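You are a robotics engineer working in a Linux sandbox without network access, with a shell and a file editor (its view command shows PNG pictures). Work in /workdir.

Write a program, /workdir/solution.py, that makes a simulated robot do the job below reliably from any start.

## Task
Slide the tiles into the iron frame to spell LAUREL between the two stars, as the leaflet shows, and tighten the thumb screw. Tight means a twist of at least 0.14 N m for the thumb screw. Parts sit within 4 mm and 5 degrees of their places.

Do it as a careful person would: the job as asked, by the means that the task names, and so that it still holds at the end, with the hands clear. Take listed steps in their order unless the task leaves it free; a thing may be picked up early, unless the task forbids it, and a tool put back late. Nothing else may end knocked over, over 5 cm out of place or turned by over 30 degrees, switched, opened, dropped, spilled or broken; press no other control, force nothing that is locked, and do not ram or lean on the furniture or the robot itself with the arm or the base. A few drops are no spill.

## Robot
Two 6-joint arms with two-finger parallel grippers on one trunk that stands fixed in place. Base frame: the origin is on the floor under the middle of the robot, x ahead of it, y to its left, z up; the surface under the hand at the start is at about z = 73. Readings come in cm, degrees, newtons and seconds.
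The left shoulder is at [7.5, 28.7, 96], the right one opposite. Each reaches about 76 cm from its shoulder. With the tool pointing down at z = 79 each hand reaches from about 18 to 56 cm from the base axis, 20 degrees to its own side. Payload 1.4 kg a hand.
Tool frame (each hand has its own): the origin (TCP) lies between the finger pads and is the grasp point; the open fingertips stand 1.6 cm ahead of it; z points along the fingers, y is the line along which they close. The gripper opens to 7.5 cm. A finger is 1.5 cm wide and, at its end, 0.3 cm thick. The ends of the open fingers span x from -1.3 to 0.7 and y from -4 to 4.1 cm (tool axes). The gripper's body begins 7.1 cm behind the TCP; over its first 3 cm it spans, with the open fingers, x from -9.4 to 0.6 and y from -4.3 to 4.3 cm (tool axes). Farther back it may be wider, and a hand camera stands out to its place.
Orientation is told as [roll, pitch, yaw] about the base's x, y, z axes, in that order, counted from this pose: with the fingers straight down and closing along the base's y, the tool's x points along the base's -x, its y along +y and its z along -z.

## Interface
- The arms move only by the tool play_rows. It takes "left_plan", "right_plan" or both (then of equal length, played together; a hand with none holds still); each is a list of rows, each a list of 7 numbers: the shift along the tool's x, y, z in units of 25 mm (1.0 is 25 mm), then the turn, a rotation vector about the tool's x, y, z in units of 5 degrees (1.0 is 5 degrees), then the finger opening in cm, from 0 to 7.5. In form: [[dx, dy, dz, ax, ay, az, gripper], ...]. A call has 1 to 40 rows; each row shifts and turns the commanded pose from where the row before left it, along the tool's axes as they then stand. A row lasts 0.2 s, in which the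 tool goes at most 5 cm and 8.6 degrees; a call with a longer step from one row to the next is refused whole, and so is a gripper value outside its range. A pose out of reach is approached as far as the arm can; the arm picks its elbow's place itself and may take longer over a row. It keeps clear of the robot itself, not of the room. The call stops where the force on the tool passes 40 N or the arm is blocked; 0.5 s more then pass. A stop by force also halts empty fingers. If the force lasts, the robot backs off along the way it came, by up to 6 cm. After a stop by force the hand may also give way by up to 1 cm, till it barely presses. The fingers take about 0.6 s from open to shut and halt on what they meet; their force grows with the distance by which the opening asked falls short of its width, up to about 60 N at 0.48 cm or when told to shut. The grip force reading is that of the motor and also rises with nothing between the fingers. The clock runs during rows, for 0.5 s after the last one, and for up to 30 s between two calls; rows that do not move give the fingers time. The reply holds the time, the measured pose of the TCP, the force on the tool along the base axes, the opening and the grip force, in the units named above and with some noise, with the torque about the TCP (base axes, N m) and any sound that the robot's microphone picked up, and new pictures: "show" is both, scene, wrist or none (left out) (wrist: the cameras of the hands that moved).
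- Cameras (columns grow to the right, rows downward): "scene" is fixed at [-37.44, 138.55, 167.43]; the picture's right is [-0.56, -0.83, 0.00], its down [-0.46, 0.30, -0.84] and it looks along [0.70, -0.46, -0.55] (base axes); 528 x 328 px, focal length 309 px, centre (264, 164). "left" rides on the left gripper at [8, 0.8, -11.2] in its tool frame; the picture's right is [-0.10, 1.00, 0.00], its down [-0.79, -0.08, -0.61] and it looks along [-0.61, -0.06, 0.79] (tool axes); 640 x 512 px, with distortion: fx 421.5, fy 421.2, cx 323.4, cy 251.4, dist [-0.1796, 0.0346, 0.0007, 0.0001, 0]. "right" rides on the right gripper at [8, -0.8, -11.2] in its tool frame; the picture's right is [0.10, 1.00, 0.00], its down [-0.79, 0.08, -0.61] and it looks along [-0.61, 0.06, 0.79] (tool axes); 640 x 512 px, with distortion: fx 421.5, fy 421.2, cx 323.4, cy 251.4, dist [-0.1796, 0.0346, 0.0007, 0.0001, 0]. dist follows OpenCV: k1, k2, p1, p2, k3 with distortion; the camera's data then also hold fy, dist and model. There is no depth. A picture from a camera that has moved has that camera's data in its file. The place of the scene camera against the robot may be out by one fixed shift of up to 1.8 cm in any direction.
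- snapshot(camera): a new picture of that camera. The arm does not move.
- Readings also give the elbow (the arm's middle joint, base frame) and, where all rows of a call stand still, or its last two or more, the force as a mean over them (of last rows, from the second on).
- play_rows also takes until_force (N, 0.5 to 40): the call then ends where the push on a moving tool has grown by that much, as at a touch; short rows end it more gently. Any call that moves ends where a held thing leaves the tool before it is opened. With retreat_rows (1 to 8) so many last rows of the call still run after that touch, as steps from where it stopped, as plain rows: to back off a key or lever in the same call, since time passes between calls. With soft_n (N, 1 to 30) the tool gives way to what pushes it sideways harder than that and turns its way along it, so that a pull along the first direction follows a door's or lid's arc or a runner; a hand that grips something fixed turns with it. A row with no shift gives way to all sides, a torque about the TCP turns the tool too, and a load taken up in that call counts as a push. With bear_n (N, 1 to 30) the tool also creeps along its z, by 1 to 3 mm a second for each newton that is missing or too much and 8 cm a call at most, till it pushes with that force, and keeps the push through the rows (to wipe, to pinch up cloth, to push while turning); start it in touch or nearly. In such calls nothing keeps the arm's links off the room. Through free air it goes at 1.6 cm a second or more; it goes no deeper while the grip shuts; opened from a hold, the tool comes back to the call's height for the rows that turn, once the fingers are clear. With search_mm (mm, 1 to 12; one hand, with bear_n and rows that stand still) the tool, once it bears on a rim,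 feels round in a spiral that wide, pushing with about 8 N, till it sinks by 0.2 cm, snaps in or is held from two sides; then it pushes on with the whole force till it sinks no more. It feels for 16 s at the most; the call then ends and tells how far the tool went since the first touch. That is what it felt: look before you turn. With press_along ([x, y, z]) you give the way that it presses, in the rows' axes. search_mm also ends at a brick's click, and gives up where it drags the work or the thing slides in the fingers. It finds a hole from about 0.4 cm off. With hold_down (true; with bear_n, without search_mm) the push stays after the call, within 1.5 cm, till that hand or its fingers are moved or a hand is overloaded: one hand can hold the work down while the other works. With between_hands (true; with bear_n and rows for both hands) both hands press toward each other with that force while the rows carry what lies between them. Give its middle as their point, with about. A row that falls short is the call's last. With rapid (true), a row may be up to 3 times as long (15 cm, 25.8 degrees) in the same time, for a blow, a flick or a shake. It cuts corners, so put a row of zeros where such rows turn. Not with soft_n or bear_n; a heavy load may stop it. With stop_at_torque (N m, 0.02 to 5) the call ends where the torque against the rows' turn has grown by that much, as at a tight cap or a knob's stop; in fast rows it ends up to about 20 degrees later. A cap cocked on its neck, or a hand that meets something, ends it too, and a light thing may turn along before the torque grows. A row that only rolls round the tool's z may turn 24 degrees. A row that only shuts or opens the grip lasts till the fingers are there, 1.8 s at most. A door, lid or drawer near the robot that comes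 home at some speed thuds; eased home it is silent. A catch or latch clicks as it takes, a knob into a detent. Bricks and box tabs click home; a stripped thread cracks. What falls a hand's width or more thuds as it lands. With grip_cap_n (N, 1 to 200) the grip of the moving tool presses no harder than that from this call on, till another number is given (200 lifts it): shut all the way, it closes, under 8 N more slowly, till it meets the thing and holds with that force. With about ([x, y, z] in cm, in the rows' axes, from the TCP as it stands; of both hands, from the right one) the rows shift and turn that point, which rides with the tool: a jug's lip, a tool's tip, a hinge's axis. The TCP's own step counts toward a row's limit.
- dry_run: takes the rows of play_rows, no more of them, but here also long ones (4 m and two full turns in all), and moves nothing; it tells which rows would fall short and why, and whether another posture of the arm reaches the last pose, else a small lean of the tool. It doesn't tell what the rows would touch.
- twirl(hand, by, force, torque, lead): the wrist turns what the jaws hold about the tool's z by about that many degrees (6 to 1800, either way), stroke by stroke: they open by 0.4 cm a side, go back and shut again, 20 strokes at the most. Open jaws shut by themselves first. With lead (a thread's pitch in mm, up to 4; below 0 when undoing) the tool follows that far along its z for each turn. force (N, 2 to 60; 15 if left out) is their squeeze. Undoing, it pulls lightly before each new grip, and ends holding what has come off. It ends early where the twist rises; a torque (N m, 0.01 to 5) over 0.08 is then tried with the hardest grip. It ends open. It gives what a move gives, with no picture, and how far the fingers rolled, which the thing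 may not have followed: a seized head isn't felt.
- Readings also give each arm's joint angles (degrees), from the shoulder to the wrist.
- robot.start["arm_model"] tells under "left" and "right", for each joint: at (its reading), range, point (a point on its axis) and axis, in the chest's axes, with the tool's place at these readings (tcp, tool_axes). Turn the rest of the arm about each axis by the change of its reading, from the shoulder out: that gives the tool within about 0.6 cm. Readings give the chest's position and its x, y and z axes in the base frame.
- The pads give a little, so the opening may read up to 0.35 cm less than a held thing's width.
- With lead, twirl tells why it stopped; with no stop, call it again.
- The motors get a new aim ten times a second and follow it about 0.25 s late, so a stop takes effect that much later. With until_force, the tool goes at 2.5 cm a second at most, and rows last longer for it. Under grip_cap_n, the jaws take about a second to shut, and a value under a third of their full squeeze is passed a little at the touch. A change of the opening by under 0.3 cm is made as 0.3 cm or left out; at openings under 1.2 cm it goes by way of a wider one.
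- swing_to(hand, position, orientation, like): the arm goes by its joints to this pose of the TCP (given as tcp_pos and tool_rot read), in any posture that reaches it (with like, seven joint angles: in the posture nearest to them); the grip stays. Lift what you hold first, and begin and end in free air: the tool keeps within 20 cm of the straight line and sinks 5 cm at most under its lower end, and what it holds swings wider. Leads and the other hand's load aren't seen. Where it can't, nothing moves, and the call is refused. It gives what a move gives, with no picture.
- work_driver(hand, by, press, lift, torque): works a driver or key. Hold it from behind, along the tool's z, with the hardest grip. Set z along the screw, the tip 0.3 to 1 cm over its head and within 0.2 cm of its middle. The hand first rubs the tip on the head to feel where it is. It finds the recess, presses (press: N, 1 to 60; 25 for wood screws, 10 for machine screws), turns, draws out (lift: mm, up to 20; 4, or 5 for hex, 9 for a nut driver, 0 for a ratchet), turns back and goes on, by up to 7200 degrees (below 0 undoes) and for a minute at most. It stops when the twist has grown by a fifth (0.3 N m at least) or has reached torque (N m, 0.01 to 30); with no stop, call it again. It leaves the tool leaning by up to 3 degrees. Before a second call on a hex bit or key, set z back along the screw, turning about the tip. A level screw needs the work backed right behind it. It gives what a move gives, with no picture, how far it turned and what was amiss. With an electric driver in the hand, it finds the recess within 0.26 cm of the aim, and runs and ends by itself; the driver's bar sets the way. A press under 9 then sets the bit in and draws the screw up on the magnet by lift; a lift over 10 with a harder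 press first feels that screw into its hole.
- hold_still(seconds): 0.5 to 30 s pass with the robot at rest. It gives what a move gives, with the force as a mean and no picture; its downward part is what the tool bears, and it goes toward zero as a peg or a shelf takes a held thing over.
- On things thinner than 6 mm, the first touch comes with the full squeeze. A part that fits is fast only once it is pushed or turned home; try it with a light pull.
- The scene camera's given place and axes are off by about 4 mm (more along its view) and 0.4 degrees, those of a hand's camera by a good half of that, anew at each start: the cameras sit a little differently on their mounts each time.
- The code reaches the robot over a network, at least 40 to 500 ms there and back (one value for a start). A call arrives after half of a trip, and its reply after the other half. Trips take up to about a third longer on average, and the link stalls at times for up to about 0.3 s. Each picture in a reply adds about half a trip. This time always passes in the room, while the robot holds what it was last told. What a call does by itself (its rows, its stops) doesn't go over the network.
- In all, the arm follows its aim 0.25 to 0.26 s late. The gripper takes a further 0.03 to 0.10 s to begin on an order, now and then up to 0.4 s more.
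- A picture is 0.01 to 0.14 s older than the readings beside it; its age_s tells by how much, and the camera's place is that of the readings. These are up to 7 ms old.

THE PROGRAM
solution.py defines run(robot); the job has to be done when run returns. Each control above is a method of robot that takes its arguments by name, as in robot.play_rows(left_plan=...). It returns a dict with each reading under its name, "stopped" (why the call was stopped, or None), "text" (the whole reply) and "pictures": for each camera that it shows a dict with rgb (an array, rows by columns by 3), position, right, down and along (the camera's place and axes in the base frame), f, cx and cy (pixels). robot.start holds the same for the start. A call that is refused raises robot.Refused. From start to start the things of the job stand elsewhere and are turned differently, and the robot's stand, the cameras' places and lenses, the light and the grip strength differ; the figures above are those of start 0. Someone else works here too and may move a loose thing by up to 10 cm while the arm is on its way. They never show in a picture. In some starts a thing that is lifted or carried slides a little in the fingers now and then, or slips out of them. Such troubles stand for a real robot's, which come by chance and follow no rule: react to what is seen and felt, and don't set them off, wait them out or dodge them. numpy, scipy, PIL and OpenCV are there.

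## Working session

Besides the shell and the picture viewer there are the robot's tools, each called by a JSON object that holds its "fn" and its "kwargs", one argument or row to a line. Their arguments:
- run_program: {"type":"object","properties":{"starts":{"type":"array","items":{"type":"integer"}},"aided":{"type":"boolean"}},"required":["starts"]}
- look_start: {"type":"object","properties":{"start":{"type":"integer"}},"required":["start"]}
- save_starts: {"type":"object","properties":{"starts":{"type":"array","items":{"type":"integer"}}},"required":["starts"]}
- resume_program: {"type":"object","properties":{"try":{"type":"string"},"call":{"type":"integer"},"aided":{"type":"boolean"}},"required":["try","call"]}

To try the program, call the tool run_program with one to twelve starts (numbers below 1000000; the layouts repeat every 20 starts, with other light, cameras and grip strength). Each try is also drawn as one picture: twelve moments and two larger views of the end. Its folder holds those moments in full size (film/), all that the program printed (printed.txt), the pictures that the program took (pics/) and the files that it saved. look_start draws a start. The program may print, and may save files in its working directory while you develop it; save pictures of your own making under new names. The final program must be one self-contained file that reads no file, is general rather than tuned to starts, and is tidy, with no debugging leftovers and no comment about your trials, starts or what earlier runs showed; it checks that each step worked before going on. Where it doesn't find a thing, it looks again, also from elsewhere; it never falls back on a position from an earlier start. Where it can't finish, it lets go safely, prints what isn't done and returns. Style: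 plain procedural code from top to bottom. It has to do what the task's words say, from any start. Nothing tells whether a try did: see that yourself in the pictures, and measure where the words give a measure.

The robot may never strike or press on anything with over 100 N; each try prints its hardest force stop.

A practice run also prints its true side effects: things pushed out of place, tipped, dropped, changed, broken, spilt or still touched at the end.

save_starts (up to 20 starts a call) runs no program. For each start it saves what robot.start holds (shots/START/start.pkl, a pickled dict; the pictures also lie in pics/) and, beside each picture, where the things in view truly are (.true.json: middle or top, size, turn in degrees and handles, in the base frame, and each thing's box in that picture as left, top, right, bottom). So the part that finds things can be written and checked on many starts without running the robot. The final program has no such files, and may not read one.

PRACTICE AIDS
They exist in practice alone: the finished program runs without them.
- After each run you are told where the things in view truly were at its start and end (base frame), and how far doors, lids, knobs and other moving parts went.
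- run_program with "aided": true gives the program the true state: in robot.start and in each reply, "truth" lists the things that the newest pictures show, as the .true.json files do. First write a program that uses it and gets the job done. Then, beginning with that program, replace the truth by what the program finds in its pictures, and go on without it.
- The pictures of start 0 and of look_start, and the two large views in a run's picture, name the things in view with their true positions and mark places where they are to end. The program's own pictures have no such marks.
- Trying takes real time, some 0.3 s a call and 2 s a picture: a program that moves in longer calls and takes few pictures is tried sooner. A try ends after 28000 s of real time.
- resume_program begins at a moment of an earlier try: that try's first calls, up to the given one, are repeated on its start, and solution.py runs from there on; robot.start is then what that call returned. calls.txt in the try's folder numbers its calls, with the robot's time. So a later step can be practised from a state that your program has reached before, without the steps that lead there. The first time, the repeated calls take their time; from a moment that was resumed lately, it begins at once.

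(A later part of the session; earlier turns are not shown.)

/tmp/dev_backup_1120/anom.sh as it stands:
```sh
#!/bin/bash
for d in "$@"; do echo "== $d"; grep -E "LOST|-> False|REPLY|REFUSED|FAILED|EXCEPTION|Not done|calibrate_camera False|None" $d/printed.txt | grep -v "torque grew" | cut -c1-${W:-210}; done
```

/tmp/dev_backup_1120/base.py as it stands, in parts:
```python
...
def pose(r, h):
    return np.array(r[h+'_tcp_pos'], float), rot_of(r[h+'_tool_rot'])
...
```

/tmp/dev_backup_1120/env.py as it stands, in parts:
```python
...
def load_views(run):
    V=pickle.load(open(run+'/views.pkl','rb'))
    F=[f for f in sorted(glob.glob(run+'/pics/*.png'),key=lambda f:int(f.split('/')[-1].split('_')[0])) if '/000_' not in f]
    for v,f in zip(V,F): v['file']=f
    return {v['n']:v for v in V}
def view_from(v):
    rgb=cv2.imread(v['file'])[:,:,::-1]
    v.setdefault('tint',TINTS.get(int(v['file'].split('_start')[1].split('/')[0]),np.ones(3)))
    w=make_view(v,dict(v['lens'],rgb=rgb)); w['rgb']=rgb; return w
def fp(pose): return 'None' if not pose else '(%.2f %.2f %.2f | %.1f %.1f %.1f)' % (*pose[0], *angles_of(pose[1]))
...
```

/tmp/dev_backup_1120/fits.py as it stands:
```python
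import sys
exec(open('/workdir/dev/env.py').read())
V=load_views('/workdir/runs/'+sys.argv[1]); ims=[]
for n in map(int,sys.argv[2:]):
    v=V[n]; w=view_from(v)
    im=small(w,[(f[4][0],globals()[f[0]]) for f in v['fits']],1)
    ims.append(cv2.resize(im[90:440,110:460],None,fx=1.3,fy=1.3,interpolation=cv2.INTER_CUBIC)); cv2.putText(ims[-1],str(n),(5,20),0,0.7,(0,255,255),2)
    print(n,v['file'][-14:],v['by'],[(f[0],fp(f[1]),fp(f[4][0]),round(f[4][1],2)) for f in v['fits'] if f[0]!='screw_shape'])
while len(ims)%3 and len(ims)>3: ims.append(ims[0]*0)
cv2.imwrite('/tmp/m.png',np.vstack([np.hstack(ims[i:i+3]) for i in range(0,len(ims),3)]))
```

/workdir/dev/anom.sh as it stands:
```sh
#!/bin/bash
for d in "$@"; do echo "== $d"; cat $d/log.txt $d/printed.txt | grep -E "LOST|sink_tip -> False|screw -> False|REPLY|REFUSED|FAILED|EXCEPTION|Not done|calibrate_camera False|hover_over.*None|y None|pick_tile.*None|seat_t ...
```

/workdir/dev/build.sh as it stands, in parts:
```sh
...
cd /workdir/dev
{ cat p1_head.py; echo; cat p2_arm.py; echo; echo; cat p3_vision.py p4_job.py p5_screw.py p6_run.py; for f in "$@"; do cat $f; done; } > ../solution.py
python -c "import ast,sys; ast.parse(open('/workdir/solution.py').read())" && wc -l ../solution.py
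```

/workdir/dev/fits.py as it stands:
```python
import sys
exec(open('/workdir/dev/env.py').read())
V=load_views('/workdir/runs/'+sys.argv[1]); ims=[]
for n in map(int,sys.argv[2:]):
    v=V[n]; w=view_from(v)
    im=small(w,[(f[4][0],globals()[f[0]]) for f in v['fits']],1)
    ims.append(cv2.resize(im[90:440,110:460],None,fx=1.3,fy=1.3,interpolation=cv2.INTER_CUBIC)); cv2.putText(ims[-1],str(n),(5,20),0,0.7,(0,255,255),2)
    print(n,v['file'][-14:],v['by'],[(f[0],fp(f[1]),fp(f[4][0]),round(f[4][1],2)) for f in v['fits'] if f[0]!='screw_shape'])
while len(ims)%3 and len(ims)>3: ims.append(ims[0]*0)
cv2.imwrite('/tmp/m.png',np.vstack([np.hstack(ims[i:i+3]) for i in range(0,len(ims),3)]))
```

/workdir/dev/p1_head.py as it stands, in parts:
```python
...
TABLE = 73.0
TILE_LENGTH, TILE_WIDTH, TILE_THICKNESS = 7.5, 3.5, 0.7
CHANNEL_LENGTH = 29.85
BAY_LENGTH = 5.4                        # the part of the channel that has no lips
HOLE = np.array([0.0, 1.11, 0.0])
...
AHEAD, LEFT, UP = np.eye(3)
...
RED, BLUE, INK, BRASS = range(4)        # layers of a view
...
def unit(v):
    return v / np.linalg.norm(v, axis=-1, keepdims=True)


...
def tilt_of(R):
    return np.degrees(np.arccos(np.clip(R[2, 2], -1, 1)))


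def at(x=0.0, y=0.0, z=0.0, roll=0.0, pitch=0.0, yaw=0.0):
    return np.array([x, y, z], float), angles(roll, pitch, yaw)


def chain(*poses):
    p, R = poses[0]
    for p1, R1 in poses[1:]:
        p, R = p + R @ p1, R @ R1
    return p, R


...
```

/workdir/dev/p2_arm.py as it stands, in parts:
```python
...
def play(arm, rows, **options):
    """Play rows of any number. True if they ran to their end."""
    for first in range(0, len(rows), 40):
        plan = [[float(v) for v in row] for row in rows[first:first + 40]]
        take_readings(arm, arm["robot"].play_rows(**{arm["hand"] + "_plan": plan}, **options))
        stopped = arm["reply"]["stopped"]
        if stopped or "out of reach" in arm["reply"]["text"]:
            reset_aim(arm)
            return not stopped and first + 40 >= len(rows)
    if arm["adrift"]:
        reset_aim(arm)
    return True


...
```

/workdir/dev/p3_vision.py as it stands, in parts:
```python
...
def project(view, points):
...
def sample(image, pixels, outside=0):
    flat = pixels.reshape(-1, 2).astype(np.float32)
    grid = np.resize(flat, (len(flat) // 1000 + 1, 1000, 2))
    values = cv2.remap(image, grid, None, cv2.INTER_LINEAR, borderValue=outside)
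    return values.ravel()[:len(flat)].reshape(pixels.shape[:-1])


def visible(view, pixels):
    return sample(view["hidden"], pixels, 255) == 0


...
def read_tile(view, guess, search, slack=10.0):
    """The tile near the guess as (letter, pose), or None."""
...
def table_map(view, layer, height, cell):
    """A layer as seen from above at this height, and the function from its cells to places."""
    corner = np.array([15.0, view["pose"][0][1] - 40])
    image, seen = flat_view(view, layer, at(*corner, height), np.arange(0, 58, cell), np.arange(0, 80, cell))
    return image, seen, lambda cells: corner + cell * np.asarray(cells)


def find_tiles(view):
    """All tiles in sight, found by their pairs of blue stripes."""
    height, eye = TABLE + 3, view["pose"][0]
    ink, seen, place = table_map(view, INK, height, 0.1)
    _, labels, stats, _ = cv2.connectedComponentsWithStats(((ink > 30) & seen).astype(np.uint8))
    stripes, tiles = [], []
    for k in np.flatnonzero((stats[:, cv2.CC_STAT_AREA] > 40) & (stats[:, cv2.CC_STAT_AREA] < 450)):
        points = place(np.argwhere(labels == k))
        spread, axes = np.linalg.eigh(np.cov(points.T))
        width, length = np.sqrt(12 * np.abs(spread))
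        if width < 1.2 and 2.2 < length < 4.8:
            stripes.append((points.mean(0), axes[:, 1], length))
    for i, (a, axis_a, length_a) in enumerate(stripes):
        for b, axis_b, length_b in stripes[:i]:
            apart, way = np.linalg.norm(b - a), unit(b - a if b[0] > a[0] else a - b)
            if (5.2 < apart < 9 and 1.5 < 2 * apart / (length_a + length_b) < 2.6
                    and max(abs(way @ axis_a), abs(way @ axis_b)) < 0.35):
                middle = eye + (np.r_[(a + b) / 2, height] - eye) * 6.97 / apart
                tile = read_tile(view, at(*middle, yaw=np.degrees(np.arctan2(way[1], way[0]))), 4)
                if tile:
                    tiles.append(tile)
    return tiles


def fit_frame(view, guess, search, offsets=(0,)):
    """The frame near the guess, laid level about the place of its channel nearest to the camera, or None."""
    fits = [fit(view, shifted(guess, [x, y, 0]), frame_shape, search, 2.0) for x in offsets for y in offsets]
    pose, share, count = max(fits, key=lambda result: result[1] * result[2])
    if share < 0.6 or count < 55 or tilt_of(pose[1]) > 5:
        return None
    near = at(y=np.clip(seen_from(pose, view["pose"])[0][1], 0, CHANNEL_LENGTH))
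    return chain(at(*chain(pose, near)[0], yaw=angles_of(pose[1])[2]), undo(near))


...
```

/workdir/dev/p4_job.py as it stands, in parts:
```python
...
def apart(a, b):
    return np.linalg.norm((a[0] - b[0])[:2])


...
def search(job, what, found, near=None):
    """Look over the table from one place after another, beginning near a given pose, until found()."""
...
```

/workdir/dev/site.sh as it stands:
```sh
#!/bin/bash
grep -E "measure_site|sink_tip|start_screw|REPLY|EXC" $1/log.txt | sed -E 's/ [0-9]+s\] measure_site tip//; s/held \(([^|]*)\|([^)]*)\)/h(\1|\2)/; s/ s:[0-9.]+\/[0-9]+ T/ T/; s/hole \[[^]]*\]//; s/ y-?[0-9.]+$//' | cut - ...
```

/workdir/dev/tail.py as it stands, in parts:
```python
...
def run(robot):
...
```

View /tmp/m.png

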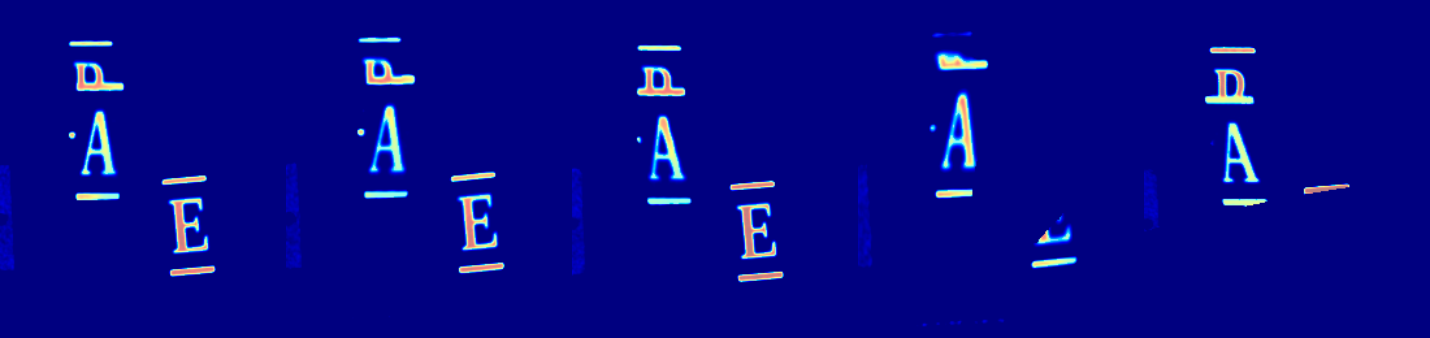

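```bash
cd /workdir/dev && python - <<'EOF'
s = open('p3_vision.py').read()
a = s.index('def find_tiles(view):'); b = s.index('def fit_frame(')
open('/tmp/old_find.py','w').write(s[a:b].replace('def find_tiles','def old_find_tiles'))
s = s[:a] + '''def find_stripes(view):
    """The two ends of each blue stripe in sight, as they fall on a level plane."""
    height, stripes = TABLE + 3, []
    ink, seen, place = table_map(view, INK, height, 0.1)
    _, labels, stats, _ = cv2.connectedComponentsWithStats(((ink > 30) & seen).astype(np.uint8))
    for k in np.flatnonzero((stats[:, cv2.CC_STAT_AREA] > 40) & (stats[:, cv2.CC_STAT_AREA] < 450)):
        points = place(np.argwhere(labels == k))
        spread, axes = np.linalg.eigh(np.cov(points.T))
        width, length = np.sqrt(12 * np.abs(spread))
        if width < 1.2 and 2.2 < length < 4.8:
            stripes.append(np.c_[points.mean(0) + np.outer([-0.5, 0.5], axes[:, 1]) * length, [height, height]])
    return stripes


def tile_beside(view, stripe):
    """The tile that has this stripe at one end and lies to its right, level or leaning, as (letter, pose), or None."""
    eye, poses = view["pose"][0], []
    for skew in np.linspace(-0.03, 0.03, 7):
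        rays = (stripe - eye) * [[1 + skew], [1 - skew]]
        a, b = eye + rays * TILE_WIDTH / np.linalg.norm(rays[1] - rays[0])
        x, y = unit(np.cross(b - a, UP)), unit(b - a)
        end = (a + b) / 2, np.c_[x, y, np.cross(x, y)]
        poses += [chain(end, at(pitch=pitch), at(STRIPE_X)) for pitch in range(-36, 37, 2)]
    other = np.linspace([STRIPE_X, -1.6, 0], [STRIPE_X, 1.6, 0], 12)
    pixels = project(view, [p + other @ R.T for p, R in poses]).reshape(len(poses), -1, 2)
    scores = np.clip(sample(view["layers"][INK], pixels) / 50, 0, 1).mean(1) - [tilt_of(R) / 150 for _, R in poses]
    for _ in range(3):
        k = np.argmax(scores)
        tile = scores[k] > 0.3 and read_tile(view, poses[k], 6, 15.0)
        if tile:
            return tile
        scores[np.linalg.norm(pixels.mean(1) - pixels[k].mean(0), axis=1) < 8] = 0
    return None


def find_tiles(view):
    """All tiles in sight as (letter, pose), found by their blue stripes."""
    tiles = []
    for stripe in find_stripes(view):
        for way in (1, -1):
            tile = tile_beside(view, stripe[::way])
            if tile and all(np.linalg.norm(tile[1][0] - pose[0]) > 2 or tile[0] != name for name, pose in tiles):
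                tiles.append(tile)
    return tiles


''' + s[b:]
open('p3_vision.py', 'w').write(s)
s = open('p1_head.py').read()
s = s.replace('''CHANNEL_LENGTH = 29.85
''', '''STRIPE_X = 3.485                        # from the middle of a tile to the blue stripe at either end
CHANNEL_LENGTH = 29.85
''')
open('p1_head.py', 'w').write(s)
EOF
cat > /tmp/t.py <<'EOF'
exec(open('/workdir/dev/env.py').read()); exec(open('/tmp/old_find.py').read())
from multiprocessing import Pool
def work(run):
    V=load_views(run); out=[]
    for n,v in V.items():
        if v['by']!='scan': continue
        w=view_from(v); t=time.time(); new=find_tiles(w); t=time.time()-t; old=old_find_tiles(w)
        def has(L,tl): return next((x for x in L if x[0]==tl[0] and apart(x[1],tl[1])<2),None)
        both=[(o,has(new,o)) for o in old if has(new,o)]
        out.append((run.split('/')[-1],n,t,len(both),[(o[0],fp(o[1])) for o in old if not has(new,o)],[(o[0],fp(o[1])) for o in new if not has(old,o)],
                    [(np.linalg.norm(a[1][0]-b[1][0]),np.degrees(np.arccos(min(1,a[1][1][:,2]@b[1][1][:,2])))) for a,b in both]))
    return out
cv2.setNumThreads(1)
runs=sorted(glob.glob('/workdir/runs/03[45]_*'))
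R=sum(Pool(8).map(work,runs),[])
print('views',len(R),'both',sum(r[3] for r in R),'only old',sum(len(r[4]) for r in R),'only new',sum(len(r[5]) for r in R),'time',np.mean([r[2] for r in R]),max(r[2] for r in R))
d=np.array(sum([r[6] for r in R],[])); print(np.percentile(d,[50,90,99,100],axis=0).T)
for r in R:
    if r[4]: print('OLD',r[0],r[1],r[4])
for r in [r for r in R if r[5]][:45]: print('NEW',r[0],r[1],r[5])
EOF
nproc; time python /tmp/t.py
```

```text
2
views 144 both 243 only old 0 only new 80 time 1.9623061170180638 5.0342583656311035
[[0.03 0.18 0.63 0.92]
 [0.12 0.41 1.13 1.54]]
NEW 034_start41 8 [('R', '(58.51 -12.69 75.76 | -4.6 -3.9 1.2)')]
NEW 034_start41 11 [('R', '(55.48 -10.72 75.36 | 0.8 2.6 -2.6)')]
NEW 034_start41 150 [('*', '(55.66 32.31 75.82 | -0.1 1.0 3.5)')]
NEW 034_start41 253 [('L', '(48.08 3.32 75.82 | -0.7 -1.0 -1.6)')]
NEW 034_start43 8 [('L', '(56.93 34.61 74.87 | -5.4 -9.4 -174.9)')]
NEW 034_start43 190 [('L', '(56.44 34.51 74.76 | -5.1 -10.1 -175.0)')]
NEW 034_start43 193 [('E', '(46.52 2.03 75.48 | -1.0 -0.4 1.3)')]
NEW 034_start43 252 [('L', '(47.91 14.52 74.30 | 2.1 -4.0 1.3)')]
NEW 034_start43 322 [('L', '(46.87 -1.91 76.19 | 0.5 1.4 2.1)')]
NEW 034_start48 235 [('*', '(56.38 32.93 76.04 | 1.0 -0.3 0.9)')]
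NEW 034_start48 258 [('*', '(55.73 31.96 75.86 | 0.2 1.0 3.1)')]
NEW 034_start52 8 [('L', '(55.09 29.69 75.35 | -0.2 -2.9 -178.1)')]
NEW 034_start52 128 [('E', '(44.02 -27.62 75.67 | -0.4 0.3 0.7)')]
NEW 034_start52 200 [('L', '(56.43 29.83 76.62 | -0.4 -0.5 -178.1)')]
NEW 034_start52 206 [('E', '(48.34 -3.11 75.42 | 2.0 -1.8 1.7)'), ('R', '(48.91 0.20 74.45 | 3.2 -4.8 2.4)'), ('L', '(56.39 30.32 76.78 | -1.3 0.1 -177.9)')]
NEW 034_start53 11 [('R', '(55.37 -9.28 75.98 | 1.0 -0.3 3.2)')]
NEW 034_start53 44 [('R', '(56.59 -8.05 76.15 | -0.7 0.3 2.4)')]
NEW 034_start53 177 [('*', '(56.25 31.33 75.53 | -0.1 0.5 -0.4)')]
NEW 034_start53 180 [('R', '(54.90 -9.17 75.84 | 1.1 0.7 3.1)')]
NEW 034_start53 183 [('*', '(47.39 23.13 74.39 | -2.2 -1.6 -3.0)')]
NEW 034_start53 199 [('U', '(45.61 15.50 75.61 | 0.7 -0.7 4.3)')]
NEW 034_start56 8 [('U', '(45.83 41.03 72.95 | -10.7 -13.4 -175.0)'), ('*', '(54.96 32.78 75.07 | 0.7 3.5 3.1)')]
NEW 034_start56 11 [('R', '(55.59 -9.98 74.28 | 5.6 11.7 3.2)')]
NEW 034_start58 11 [('R', '(55.82 -10.69 75.81 | -0.9 1.2 -1.9)')]
NEW 034_start58 162 [('R', '(56.17 -10.56 75.84 | -0.1 0.5 -1.9)')]
NEW 034_start58 165 [('L', '(57.35 40.67 73.22 | -5.3 -4.4 -173.1)'), ('*', '(55.89 31.56 75.74 | -0.2 -0.9 3.2)'), ('R', '(56.80 -11.33 76.61 | -3.2 -1.1 -0.8)')]
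NEW 034_start58 257 [('*', '(47.48 23.38 74.77 | -2.4 -3.4 0.3)')]
NEW 035_start43 8 [('L', '(56.93 34.56 74.93 | -5.2 -9.2 -175.1)')]
NEW 035_start43 187 [('L', '(56.37 34.45 74.90 | -4.4 -10.3 -175.1)')]
NEW 035_start43 190 [('E', '(46.52 2.03 75.52 | -1.0 -0.4 1.2)')]
NEW 035_start60 8 [('L', '(56.10 33.72 74.50 | -3.1 -10.8 -174.1)')]
NEW 035_start60 203 [('L', '(55.81 34.55 75.84 | -0.4 -0.8 -178.0)')]
NEW 035_start60 209 [('L', '(55.24 34.48 75.09 | -0.4 -1.0 -178.3)')]
NEW 035_start61 8 [('R', '(58.47 -12.95 75.47 | -4.6 -3.8 1.4)')]
NEW 035_start61 11 [('R', '(55.63 -10.69 75.26 | 0.2 2.1 -2.8)')]
NEW 035_start61 157 [('*', '(55.74 32.33 75.87 | -0.2 0.9 3.3)')]
NEW 035_start61 243 [('*', '(55.73 32.30 75.71 | 0.1 1.2 3.4)')]
NEW 035_start61 246 [('L', '(48.02 3.32 75.73 | -0.7 -0.9 -1.5)')]
NEW 035_start62 8 [('L', '(56.88 34.12 75.05 | -4.2 -9.5 -174.6)')]
NEW 035_start62 197 [('L', '(56.01 34.10 75.79 | -0.1 -0.5 -178.7)')]
NEW 035_start62 200 [('E', '(46.49 2.83 75.69 | -0.5 -0.8 2.0)')]
NEW 035_start65 8 [('L', '(56.91 34.34 74.46 | -7.7 -10.9 -176.7)')]
NEW 035_start65 194 [('L', '(57.37 33.46 75.81 | -0.4 0.2 178.7)')]
NEW 035_start67 8 [('R', '(57.76 -10.99 77.45 | -2.4 -2.4 -0.5)')]
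NEW 035_start67 11 [('R', '(55.81 -10.61 75.73 | 1.6 2.5 -4.2)')]
real	0m59.687s
user	1m36.194s
sys	0m4.063s
```

```bash
cd /workdir/dev && python - <<'EOF'
s = open('p3_vision.py').read()
s = s.replace('''    scores = np.clip(sample(view["layers"][INK], pixels) / 50, 0, 1).mean(1) - [tilt_of(R) / 150 for _, R in poses]
''', '''    blue = np.clip(sample(view["layers"][INK], pixels) / 45, 0, 1) * visible(view, pixels)
    scores = blue.mean(1) - [tilt_of(R) / 150 for _, R in poses]
''').replace("scores[k] > 0.3 and", "scores[k] > 0.6 and")
open('p3_vision.py', 'w').write(s)
s = open('/tmp/t.py').read()
s = s.replace("Pool(8)", "Pool(2)").replace("for r in [r for r in R if r[5]][:45]: print('NEW',r[0],r[1],r[5])", """
for r in R:
    for l,p in r[5]:
        a=[float(x) for x in p.strip('()').replace('|','').split()]
        if np.hypot(a[3],a[4])>4 or '71' in r[0] and l=='A': print('NEW',r[0],r[1],l,p)
""")
open('/tmp/t.py', 'w').write(s)
EOF
time python /tmp/t.py
```

```text
views 144 both 238 only old 5 only new 26 time 0.4687628712919023 1.3716583251953125
[[0.03 0.17 0.56 0.89]
 [0.13 0.4  0.98 1.4 ]]
OLD 034_start41 150 [('R', '(56.50 -10.38 76.21 | -0.9 0.4 -1.4)')]
OLD 034_start48 8 [('R', '(57.19 -10.16 76.72 | -0.3 -1.3 -2.0)')]
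OLD 034_start56 8 [('R', '(55.81 -10.32 74.79 | -0.6 2.8 -1.0)')]
OLD 035_start61 157 [('R', '(56.60 -10.41 76.17 | -1.0 0.2 -1.1)')]
OLD 035_start69 184 [('R', '(56.28 -10.08 76.33 | 0.3 0.1 -3.1)')]
NEW 034_start43 252 L (47.91 14.52 74.30 | 2.1 -4.0 1.3)
NEW 034_start52 206 R (48.91 0.20 74.45 | 3.2 -4.8 2.4)
NEW 034_start58 257 * (47.48 23.38 74.77 | -2.4 -3.4 0.3)
NEW 035_start71 94 A (52.38 -15.71 76.71 | -0.6 -20.0 0.1)
NEW 035_start71 96 A (52.56 -15.80 76.77 | -0.8 -20.0 0.3)
NEW 035_start71 98 A (51.89 -15.52 76.92 | 1.2 -18.7 0.3)
NEW 035_start71 102 A (53.42 -15.86 76.30 | -1.1 -22.5 0.3)
NEW 035_start71 104 A (51.74 -15.67 76.93 | 0.9 -20.5 -0.1)
NEW 035_start71 107 A (50.76 -17.39 76.72 | -1.7 -20.8 -3.0)
NEW 035_start71 118 A (51.53 -14.20 77.66 | 2.5 -21.1 -0.6)
real	0m51.570s
user	1m25.690s
sys	0m2.834s
```

```bash
cd /workdir && grep -E "measure_site|sink_tip|start_screw|fasten|find_screw|cheapest|pick_screw|REPLY" runs/035_start67/log.txt | awk -F'[][ ]' '$2>=350 && $2<=552' | sed -E 's/ [0-9]+s\] measure_site tip//; s/held \(([^|]*)\|([^)]*)\)/h(\1|\2)/; s/hole \[[^]]*\]//; s/ y-?[0-9.]+$//; s/\([0-9]+, [0-9]+\):[-0-9.]+ //g; s/ s:[0-9.]+\/[0-9]+//g; s/play_rows//' | awk '/find_screw/{l=$0;next} {if(l)print l; l=""; print}' | cut -c1-140
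```

```text
[356 787s] find_screw [ 61.27 -12.45  75.82] tilt 52 head 136 T[60.9, -12.6, 75.4] t51
[356 787s] cheapest_pose (61.72 -12.86 75.62 | 0.0 20.0 137.6) cost 9
[363 805s] fit_screw pick_screw [ 60.76 -13.53  77.93] tilt 53 head 136 in hand [0.52 0.03 0.26] [34. -0.] w 2.65 T[60.5, -12.9, 78.3] t50
[365 [-1.77 -1.84  1.98] h(0.53 0.03 0.25 | -0.2 33.9 0.0)  Fz -0.2 T[46.5, -5.5, 78.3] t1
[367 [-0.86 -0.86  0.73] h(0.55 0.03 0.22 | -0.1 33.6 0.0)  Fz 1.1 T[46.6, -4.3, 77.1] t1
[369 [-0.38 -0.36  0.49] h(0.55 0.03 0.22 | 0.1 33.5 0.0)  Fz -0.2 T[46.8, -3.6, 76.9] t1
[371 [-0.45 -0.16  0.41] h(0.53 0.03 0.26 | 0.3 33.8 0.0)  Fz 0.9 T[46.7, -3.4, 76.7] t1
[373 [-0.   -0.04  0.38] h(0.55 0.03 0.22 | 0.5 33.4 0.0)  Fz -0.5 T[46.9, -3.2, 76.7] t1
[375 [-0.19 -0.04  0.19] h(0.53 0.03 0.25 | -0.0 33.9 0.0)  Fz -0.7 T[46.8, -3.2, 76.5] t1
[377 [ 0.53 -0.09  0.14] h(0.60 0.03 0.18 | -0.3 22.7 0.0)  Fz 1.4 T[47.2, -3.0, 76.5] t12
[377 826s] sink_tip -> False
[379 [-1.27 -1.21  1.65] h(0.61 0.03 0.15 | -0.6 21.7 0.1)  Fz 0.6 T[46.4, -4.8, 78.1] t1
[379 830s] start_screw -> False
[379 830s] cheapest_pose (33.31 -22.16 74.05 | 0.0 16.0 16.0) cost 1
[389 854s] fasten_screw -> False
[391 860s] find_screw [ 33.99 -21.98  74.3 ] tilt 49 head 13 T[33.3, -21.9, 73.9] t51
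[392 866s] REPLY  None right hand out of reach, approached as far as the arm can: row 19 (row 19: the arm would meet the robot's body; short
[397 872s] find_screw [ 34.17 -21.92  74.66] tilt 47 head 17 T[33.3, -21.9, 73.9] t51
[397 872s] cheapest_pose (33.62 -22.07 74.38 | 0.0 12.0 16.0) cost 2
[403 886s] REPLY  stopped in row 6 (right hand): the held thing left the tool; the commanded pose is now the measured one 
[405 887s] fit_screw pick_screw None in hand None w 0.00 T[37.3, -19.9, 74.2] t180
[407 None h(0.54 -0.00 0.57 | 0.0 35.1 0.0)  Fz 0.4 T[37.3, -19.9, 74.2] t180
[407 892s] start_screw -> False
[409 897s] fasten_screw -> False
[419 925s] find_screw [ 37.74 -19.97  73.76] tilt 177 head -158 T[37.3, -19.9, 74.2] t180
[419 925s] cheapest_pose (37.66 -20.00 73.12 | -0.0 -44.0 23.6) cost 73
[426 938s] fit_screw pick_screw [ 37.58 -19.98  78.93] tilt 179 head 130 in hand [0.49 0.03 0.17] [-136.    1.] w 2.65 T[37.2, -20.1, 79.5] 
[426 938s] cheapest_pose (34.03 -21.38 74.27 | 0.0 36.0 -104.0) cost 53
[431 955s] fasten_screw -> False
[434 967s] find_screw [ 33.49 -23.08  74.26] tilt 22 head 70 T[33.1, -23.5, 73.9] t51
[435 974s] REPLY  None right hand out of reach, approached as far as the arm can: row 18 (row 18: the arm would meet the robot's body; short
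[439 979s] find_screw [ 33.87 -23.1   74.42] tilt 51 head 69 T[33.1, -23.5, 73.9] t51
[439 979s] cheapest_pose (33.65 -23.65 74.17 | 0.0 16.0 67.9) cost 3
[446 995s] fit_screw pick_screw [ 33.63 -23.5   78.59] tilt 54 head 69 in hand [0.42 0.02 0.15] [38.  1.] w 2.65 T[33.1, -23.5, 78.4] t51
[448 [-1.49 -1.93  2.16] h(0.39 0.03 0.18 | -1.8 37.0 0.0)  Fz 0.6 T[46.7, -5.5, 78.5] t1
[450 [-0.71 -0.73  0.94] h(0.42 0.03 0.15 | -1.5 37.8 -0.0)  Fz -0.6 T[46.7, -4.1, 77.3] t1
[452 [-0.18 -0.22  0.46] h(0.44 0.03 0.12 | -1.1 37.6 -0.0)  Fz 0.7 T[46.8, -3.5, 76.8] t0
[454 [-0.25 -0.04  0.47] h(0.43 0.03 0.14 | -0.5 37.6 -0.0)  Fz -0.2 T[46.7, -3.3, 76.8] t0
[456 [-0.4   0.05  0.3 ] h(0.42 0.03 0.16 | -1.0 37.9 -0.0)  Fz 1.0 T[46.5, -3.3, 76.6] t0
[458 [-0.1   0.07  0.27] h(0.45 0.03 0.09 | -0.9 37.1 -0.0)  Fz 1.0 T[46.7, -3.2, 76.6] t0
[460 [ 0.62 -0.03  0.25] h(0.46 0.03 0.11 | -1.0 22.7 0.3)  Fz 0.4 T[47.2, -3.0, 76.5] t16
[460 1014s] sink_tip -> False
[462 [-1.25 -0.89  1.75] h(0.50 0.03 -0.03 | -0.4 20.5 0.3)  Fz -0.7 T[46.3, -4.6, 78.1] t2
[462 1018s] start_screw -> False
[462 1018s] cheapest_pose (33.33 -22.16 74.01 | 0.0 12.0 16.0) cost 1
[472 1042s] fasten_screw -> False
[478 1063s] find_screw [ 34.8  -21.4   74.41] tilt 48 head 17 T[33.8, -21.6, 73.9] t51
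[478 1063s] cheapest_pose (34.25 -21.56 74.12 | 0.0 12.0 16.7) cost 0
[489 1082s] fit_screw pick_screw [ 34.73 -21.67  78.94] tilt 53 head 17 in hand [0.14 0.03 0.39] [42.  0.] w 2.65 T[33.8, -21.6, 78.3] t51
[490 1085s] REPLY  stopped in row 10 (right hand): the held thing left the tool; the commanded pose is now the measured one 
[491 1086s] start_screw -> False
[493 1090s] fasten_screw -> False
[501 1115s] find_screw [ 41.78 -11.9   75.12] tilt 176 head -157 T[41.3, -11.8, 75.7] t180
[501 1115s] cheapest_pose (41.75 -11.92 74.49 | 0.0 -48.0 26.9) cost 68
[513 1134s] fit_screw pick_screw [ 41.41 -11.92  79.1 ] tilt 178 head 136 in hand [0.42 0.02 0.35] [-132.    2.] w 2.67 T[41.2, -12.0, 79.7]
[513 1134s] cheapest_pose (34.03 -21.38 74.27 | 0.0 36.0 -104.0) cost 49
[518 1151s] fasten_screw -> False
[525 1179s] find_screw [ 33.64 -21.62  74.61] tilt 88 head 77 T[33.0, -22.1, 74.4] t90
[525 1179s] cheapest_pose (33.51 -22.20 74.36 | -0.0 16.0 76.9) cost 21
[532 1195s] fit_screw pick_screw [ 33.52 -21.95  78.59] tilt 89 head 75 in hand [0.56 0.02 0.15] [73. -2.] w 2.67 T[33.1, -22.0, 78.8] t90
[532 1195s] cheapest_pose (33.60 -22.08 73.73 | 0.0 -24.0 16.0) cost 2
[536 1207s] fasten_screw -> False
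[538 1212s] find_screw [ 33.62 -21.54  73.9 ] tilt 50 head 20 T[32.8, -22.1, 73.9] t51
[539 1218s] REPLY  None right hand out of reach, approached as far as the arm can: row 18 (row 18: the arm would meet the robot's body; shor
[544 1224s] find_screw [ 33.78 -22.    74.47] tilt 48 head 19 T[32.8, -22.1, 73.9] t51
[544 1224s] cheapest_pose (33.25 -22.22 74.18 | 0.0 12.0 22.1) cost 6
[551 1238s] fit_screw pick_screw [ 33.7  -22.13  78.73] tilt 52 head 21 in hand [0.3  0.02 0.43] [41. -1.] w 2.65 T[32.8, -22.0, 78.1] t50
```

```bash
cd /workdir && W=125 dev/anom.sh runs/035_start{43,60,61,62,65,66,69,70,74,75} | sed -E 's/hand-in-tile None in-frame None//'
```

```text
== runs/035_start43
[210 408s] measure_tile pick_tile L  w 5.51 F [-0.9, -2.1, 1.3] t:0.77/100
[210 408s] LOST L w 5.51
[241 462s] measure_tile pick_tile *  w 5.51 F [-1.3, 0.4, 1.0] t:0.69/90
[241 462s] LOST * w 5.51
[309 566s] sink_tip -> False
[317 574s] sink_tip -> False
[329 585s] sink_tip -> False
== runs/035_start60
[310 541s] sink_tip -> False
== runs/035_start61
[306 535s] sink_tip -> False
[322 547s] sink_tip -> False
== runs/035_start62
[123 246s] measure_tile hover_over U  w 5.49 F [0.1, 0.0, 1.2] t:0.02/3
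== runs/035_start65
[255 552s] measure_tile hover_over *  w 5.49 F [0.3, -0.3, 1.9] t:0.27/33 t:0.96/125 t:0.43/53
[302 635s] sink_tip -> False
[314 648s] sink_tip -> False
== runs/035_start66
[247 456s] measure_tile hover_over *  w 5.50 F [-1.0, -1.4, 1.2] t:0.24/31 t:0.95/123 t:0.42/5
== runs/035_start69
[18 30s] REPLY play_rows stopped in row 5 (left hand): the held thing left the tool; the commanded pose is now the measured o
[19 31s] LOST * w 0.0
[82 139s] REPLY play_rows stopped in row 9 (right hand): the held thing left the tool; the commanded pose is now the measured
[83 140s] LOST L w 0.0
== runs/035_start70
[38 71s] LOST * w 4.39
[176 334s] REPLY play_rows stopped in row 7 (right hand): the held thing left the tool; the commanded pose is now the measure
[177 335s] LOST R w 0.0
[334 586s] sink_tip -> False
[366 642s] REPLY play_rows stopped in row 9 (right hand): the held thing left the tool; the commanded pose is now the measure
== runs/035_start74
[278 567s] sink_tip -> False
== runs/035_start75
[234 506s] REPLY play_rows stopped in row 7 (right hand): the held thing left the tool; the commanded pose is now the measure
[235 508s] LOST * w 0.06
```

```bash
cd /workdir && cat > /tmp/kicks.py <<'EOF'
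import re,glob,numpy as np,os,sys
rows=[]
for d in sorted(glob.glob('/workdir/runs/03[3-9]_*')):
    f=d+'/log.txt' if os.path.exists(d+'/log.txt') else d+'/printed.txt'
    seq=[]
    for l in open(f):
        m=re.search(r'measure_site tip \[([^]]*)\] held \(([^|]*)\|([^)]*)\).* T\[([^]]*)\] t(\d+)',l)
        if m: seq.append((np.array(m[1].split(),float),float(m[3].split()[1]),np.array(m[4].split(','),float),int(m[5])))
        m=re.search(r'sink_tip -> (\w+)',l)
        if m and len(seq)>2:
            a,b=seq[-2],seq[-1]
            kind='snap' if m[1]=='True' else 'KICK' if abs(b[1]-a[1])>2.5 else 'calm'
            c=min((-3.1,-8.1,-13.1),key=lambda c:abs(c-a[2][1]))
            pre=next((s for s in seq[::-1][1:] if s[0][2]>0.12),a)
            rows.append((kind,pre[0],a[0],b[0],d[-11:])); seq=[]
for r in sorted(rows,key=lambda r:(r[0],r[1][0])): print(r[0],'pre',r[1],'last',r[2],'end',r[3],r[4]) if r[0]!='snap' or 1 else 0
EOF
python /tmp/kicks.py; python dev/fits.py 035_start43 210 241 | cut -c1-300
```

```text
KICK pre [-0.38  0.08  0.21] last [-0.38  0.08  0.21] end [0.65 0.05 0.41] 035_start43
KICK pre [-0.34  0.03  0.16] last [-0.34  0.03  0.16] end [ 0.05  0.   -0.02] 035_start65
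KICK pre [-0.25 -0.05  0.28] last [-0.25 -0.05  0.28] end [ 0.17 -0.04  0.22] 034_start56
KICK pre [-0.19 -0.04  0.19] last [-0.19 -0.04  0.19] end [ 0.53 -0.09  0.14] 035_start67
KICK pre [-0.14  0.06  0.19] last [-0.14  0.06  0.19] end [0.06 0.12 0.02] 035_start61
KICK pre [-0.12 -0.03  0.47] last [-0.28 -0.02  0.11] end [0.16 0.16 0.1 ] 034_start52
KICK pre [-0.1   0.03  0.33] last [-0.1   0.03  0.33] end [ 0.35 -0.03  0.16] /033_start1
KICK pre [-0.1  -0.02  0.25] last [-0.1  -0.02  0.25] end [ 0.61 -0.06  0.3 ] 035_start65
KICK pre [-0.1   0.07  0.27] last [-0.1   0.07  0.27] end [ 0.62 -0.03  0.25] 035_start67
KICK pre [-0.02  0.01  0.41] last [-0.02  0.01  0.41] end [ 0.58 -0.03  0.23] 034_start56
calm pre [-0.71 -0.11  0.47] last [-0.71 -0.11  0.47] end [ 0.21 -0.07  0.47] 034_start56
calm pre [-0.52  0.08  0.23] last [-0.52  0.08  0.23] end [0.18 0.12 0.57] 035_start43
calm pre [-0.45  0.03  0.23] last [-0.45  0.03  0.23] end [0.12 0.04 0.46] 035_start74
calm pre [-0.37  0.11  0.16] last [-0.26  0.13  0.12] end [-0.27  0.11  0.15] 035_start60
calm pre [-0.37 -0.08  0.26] last [-0.37 -0.08  0.26] end [0.22 0.11 0.44] 035_start61
calm pre [-0.3  -0.06  0.38] last [-0.3  -0.06  0.38] end [ 0.13 -0.01  0.51] 035_start43
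calm pre [-0.27  0.11  0.26] last [-0.27  0.11  0.26] end [0.21 0.22 0.34] /033_start1
calm pre [-0.05  0.05  0.36] last [-0.05  0.05  0.36] end [ 0.28 -0.03  0.18] 034_start43
calm pre [0.24 0.11 0.21] last [0.24 0.11 0.21] end [0.38 0.13 0.18] 035_start70
calm pre [0.48 0.09 0.23] last [0.48 0.09 0.23] end [0.39 0.07 0.26] /033_start1
calm pre [0.52 0.11 0.18] last [0.52 0.11 0.18] end [0.48 0.09 0.22] /033_start1
snap pre [-0.4   0.09  0.15] last [-0.28  0.1   0.11] end [ 0.14 -0.11 -0.08] 035_start70
snap pre [-0.34 -0.04  0.19] last [-0.2  -0.    0.03] end [-0.1  -0.01 -0.11] 035_start43
snap pre [-0.29  0.09  0.13] last [-0.29  0.09  0.13] end [ 0.14  0.09 -0.07] 035_start74
snap pre [-0.24  0.01  0.15] last [-0.24  0.01  0.15] end [ 0.34 -0.03 -0.19] 035_start61
snap pre [-0.23 -0.01  0.14] last [-0.23 -0.01  0.14] end [ 0.18  0.12 -0.15] 035_start62
snap pre [-0.21  0.05  0.16] last [-0.08 -0.03 -0.06] end [ 0.11 -0.02 -0.11] 034_start41
snap pre [-0.21  0.12  0.26] last [-0.21  0.12  0.26] end [ 0.11  0.13 -0.11] 034_start48
snap pre [-0.19  0.08  0.14] last [-0.19  0.08  0.14] end [ 0.05  0.01 -0.11] /033_start1
snap pre [-0.11  0.04  0.32] last [-0.26  0.02  0.11] end [ 0.12  0.04 -0.13] /033_start1
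snap pre [-0.1   0.02  0.36] last [0.14 0.05 0.03] end [ 0.11  0.04 -0.08] 034_start56
snap pre [-0.1   0.04  0.24] last [-0.1   0.04  0.24] end [-0.1  -0.01 -0.06] 035_start65
snap pre [-0.1  -0.01  0.31] last [-0.1  -0.01  0.31] end [-0.03  0.03 -0.08] 035_start66
snap pre [-0.09  0.12  0.16] last [-0.09  0.12  0.16] end [ 0.11  0.04 -0.11] 034_start58
snap pre [-0.07  0.12  0.49] last [-0.07  0.12  0.49] end [ 0.24 -0.02 -0.15] 035_start67
snap pre [-0.07  0.04  0.14] last [-0.07  0.04  0.14] end [-0.1  -0.02 -0.06] 035_start69
snap pre [-0.05  0.02  0.16] last [-0.05  0.02  0.16] end [ 0.15  0.02 -0.17] 034_start44
snap pre [-0.03  0.12  0.27] last [-0.04  0.11  0.11] end [ 0.08 -0.01 -0.11] 035_start75
snap pre [-0.01 -0.    0.44] last [ 0.04 -0.01  0.11] end [ 0.07  0.03 -0.11] /033_start1
snap pre [0.02 0.18 0.25] last [ 0.01  0.03 -0.  ] end [ 0.04  0.04 -0.1 ] 034_start53
snap pre [0.03 0.15 0.26] last [0.06 0.03 0.03] end [ 0.22  0.08 -0.14] /033_start1
snap pre [0.04 0.12 0.38] last [ 0.12 -0.02  0.09] end [ 0.04 -0.01 -0.11] 034_start52
snap pre [0.07 0.15 0.34] last [-0.09  0.16  0.12] end [ 0.13  0.19 -0.14] 035_start60
snap pre [ 0.13 -0.02  0.19] last [-0.02  0.15 -0.01] end [ 0.18  0.13 -0.15] 034_start43
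210 /248_right.png pick_tile [('tile_shape', '(33.41 1.10 73.83 | 0.1 -3.7 47.1)', '(33.40 0.98 73.79 | 0.5 -4.2 47.2)', np.float64(0.77))]
241 s/282_left.png pick_tile [('tile_shape', '(45.22 27.49 75.90 | 0.5 -4.0 -0.7)', '(45.05 27.38 75.89 | -0.1 -3.6 -1.2)', np.float64(0.69))]
```

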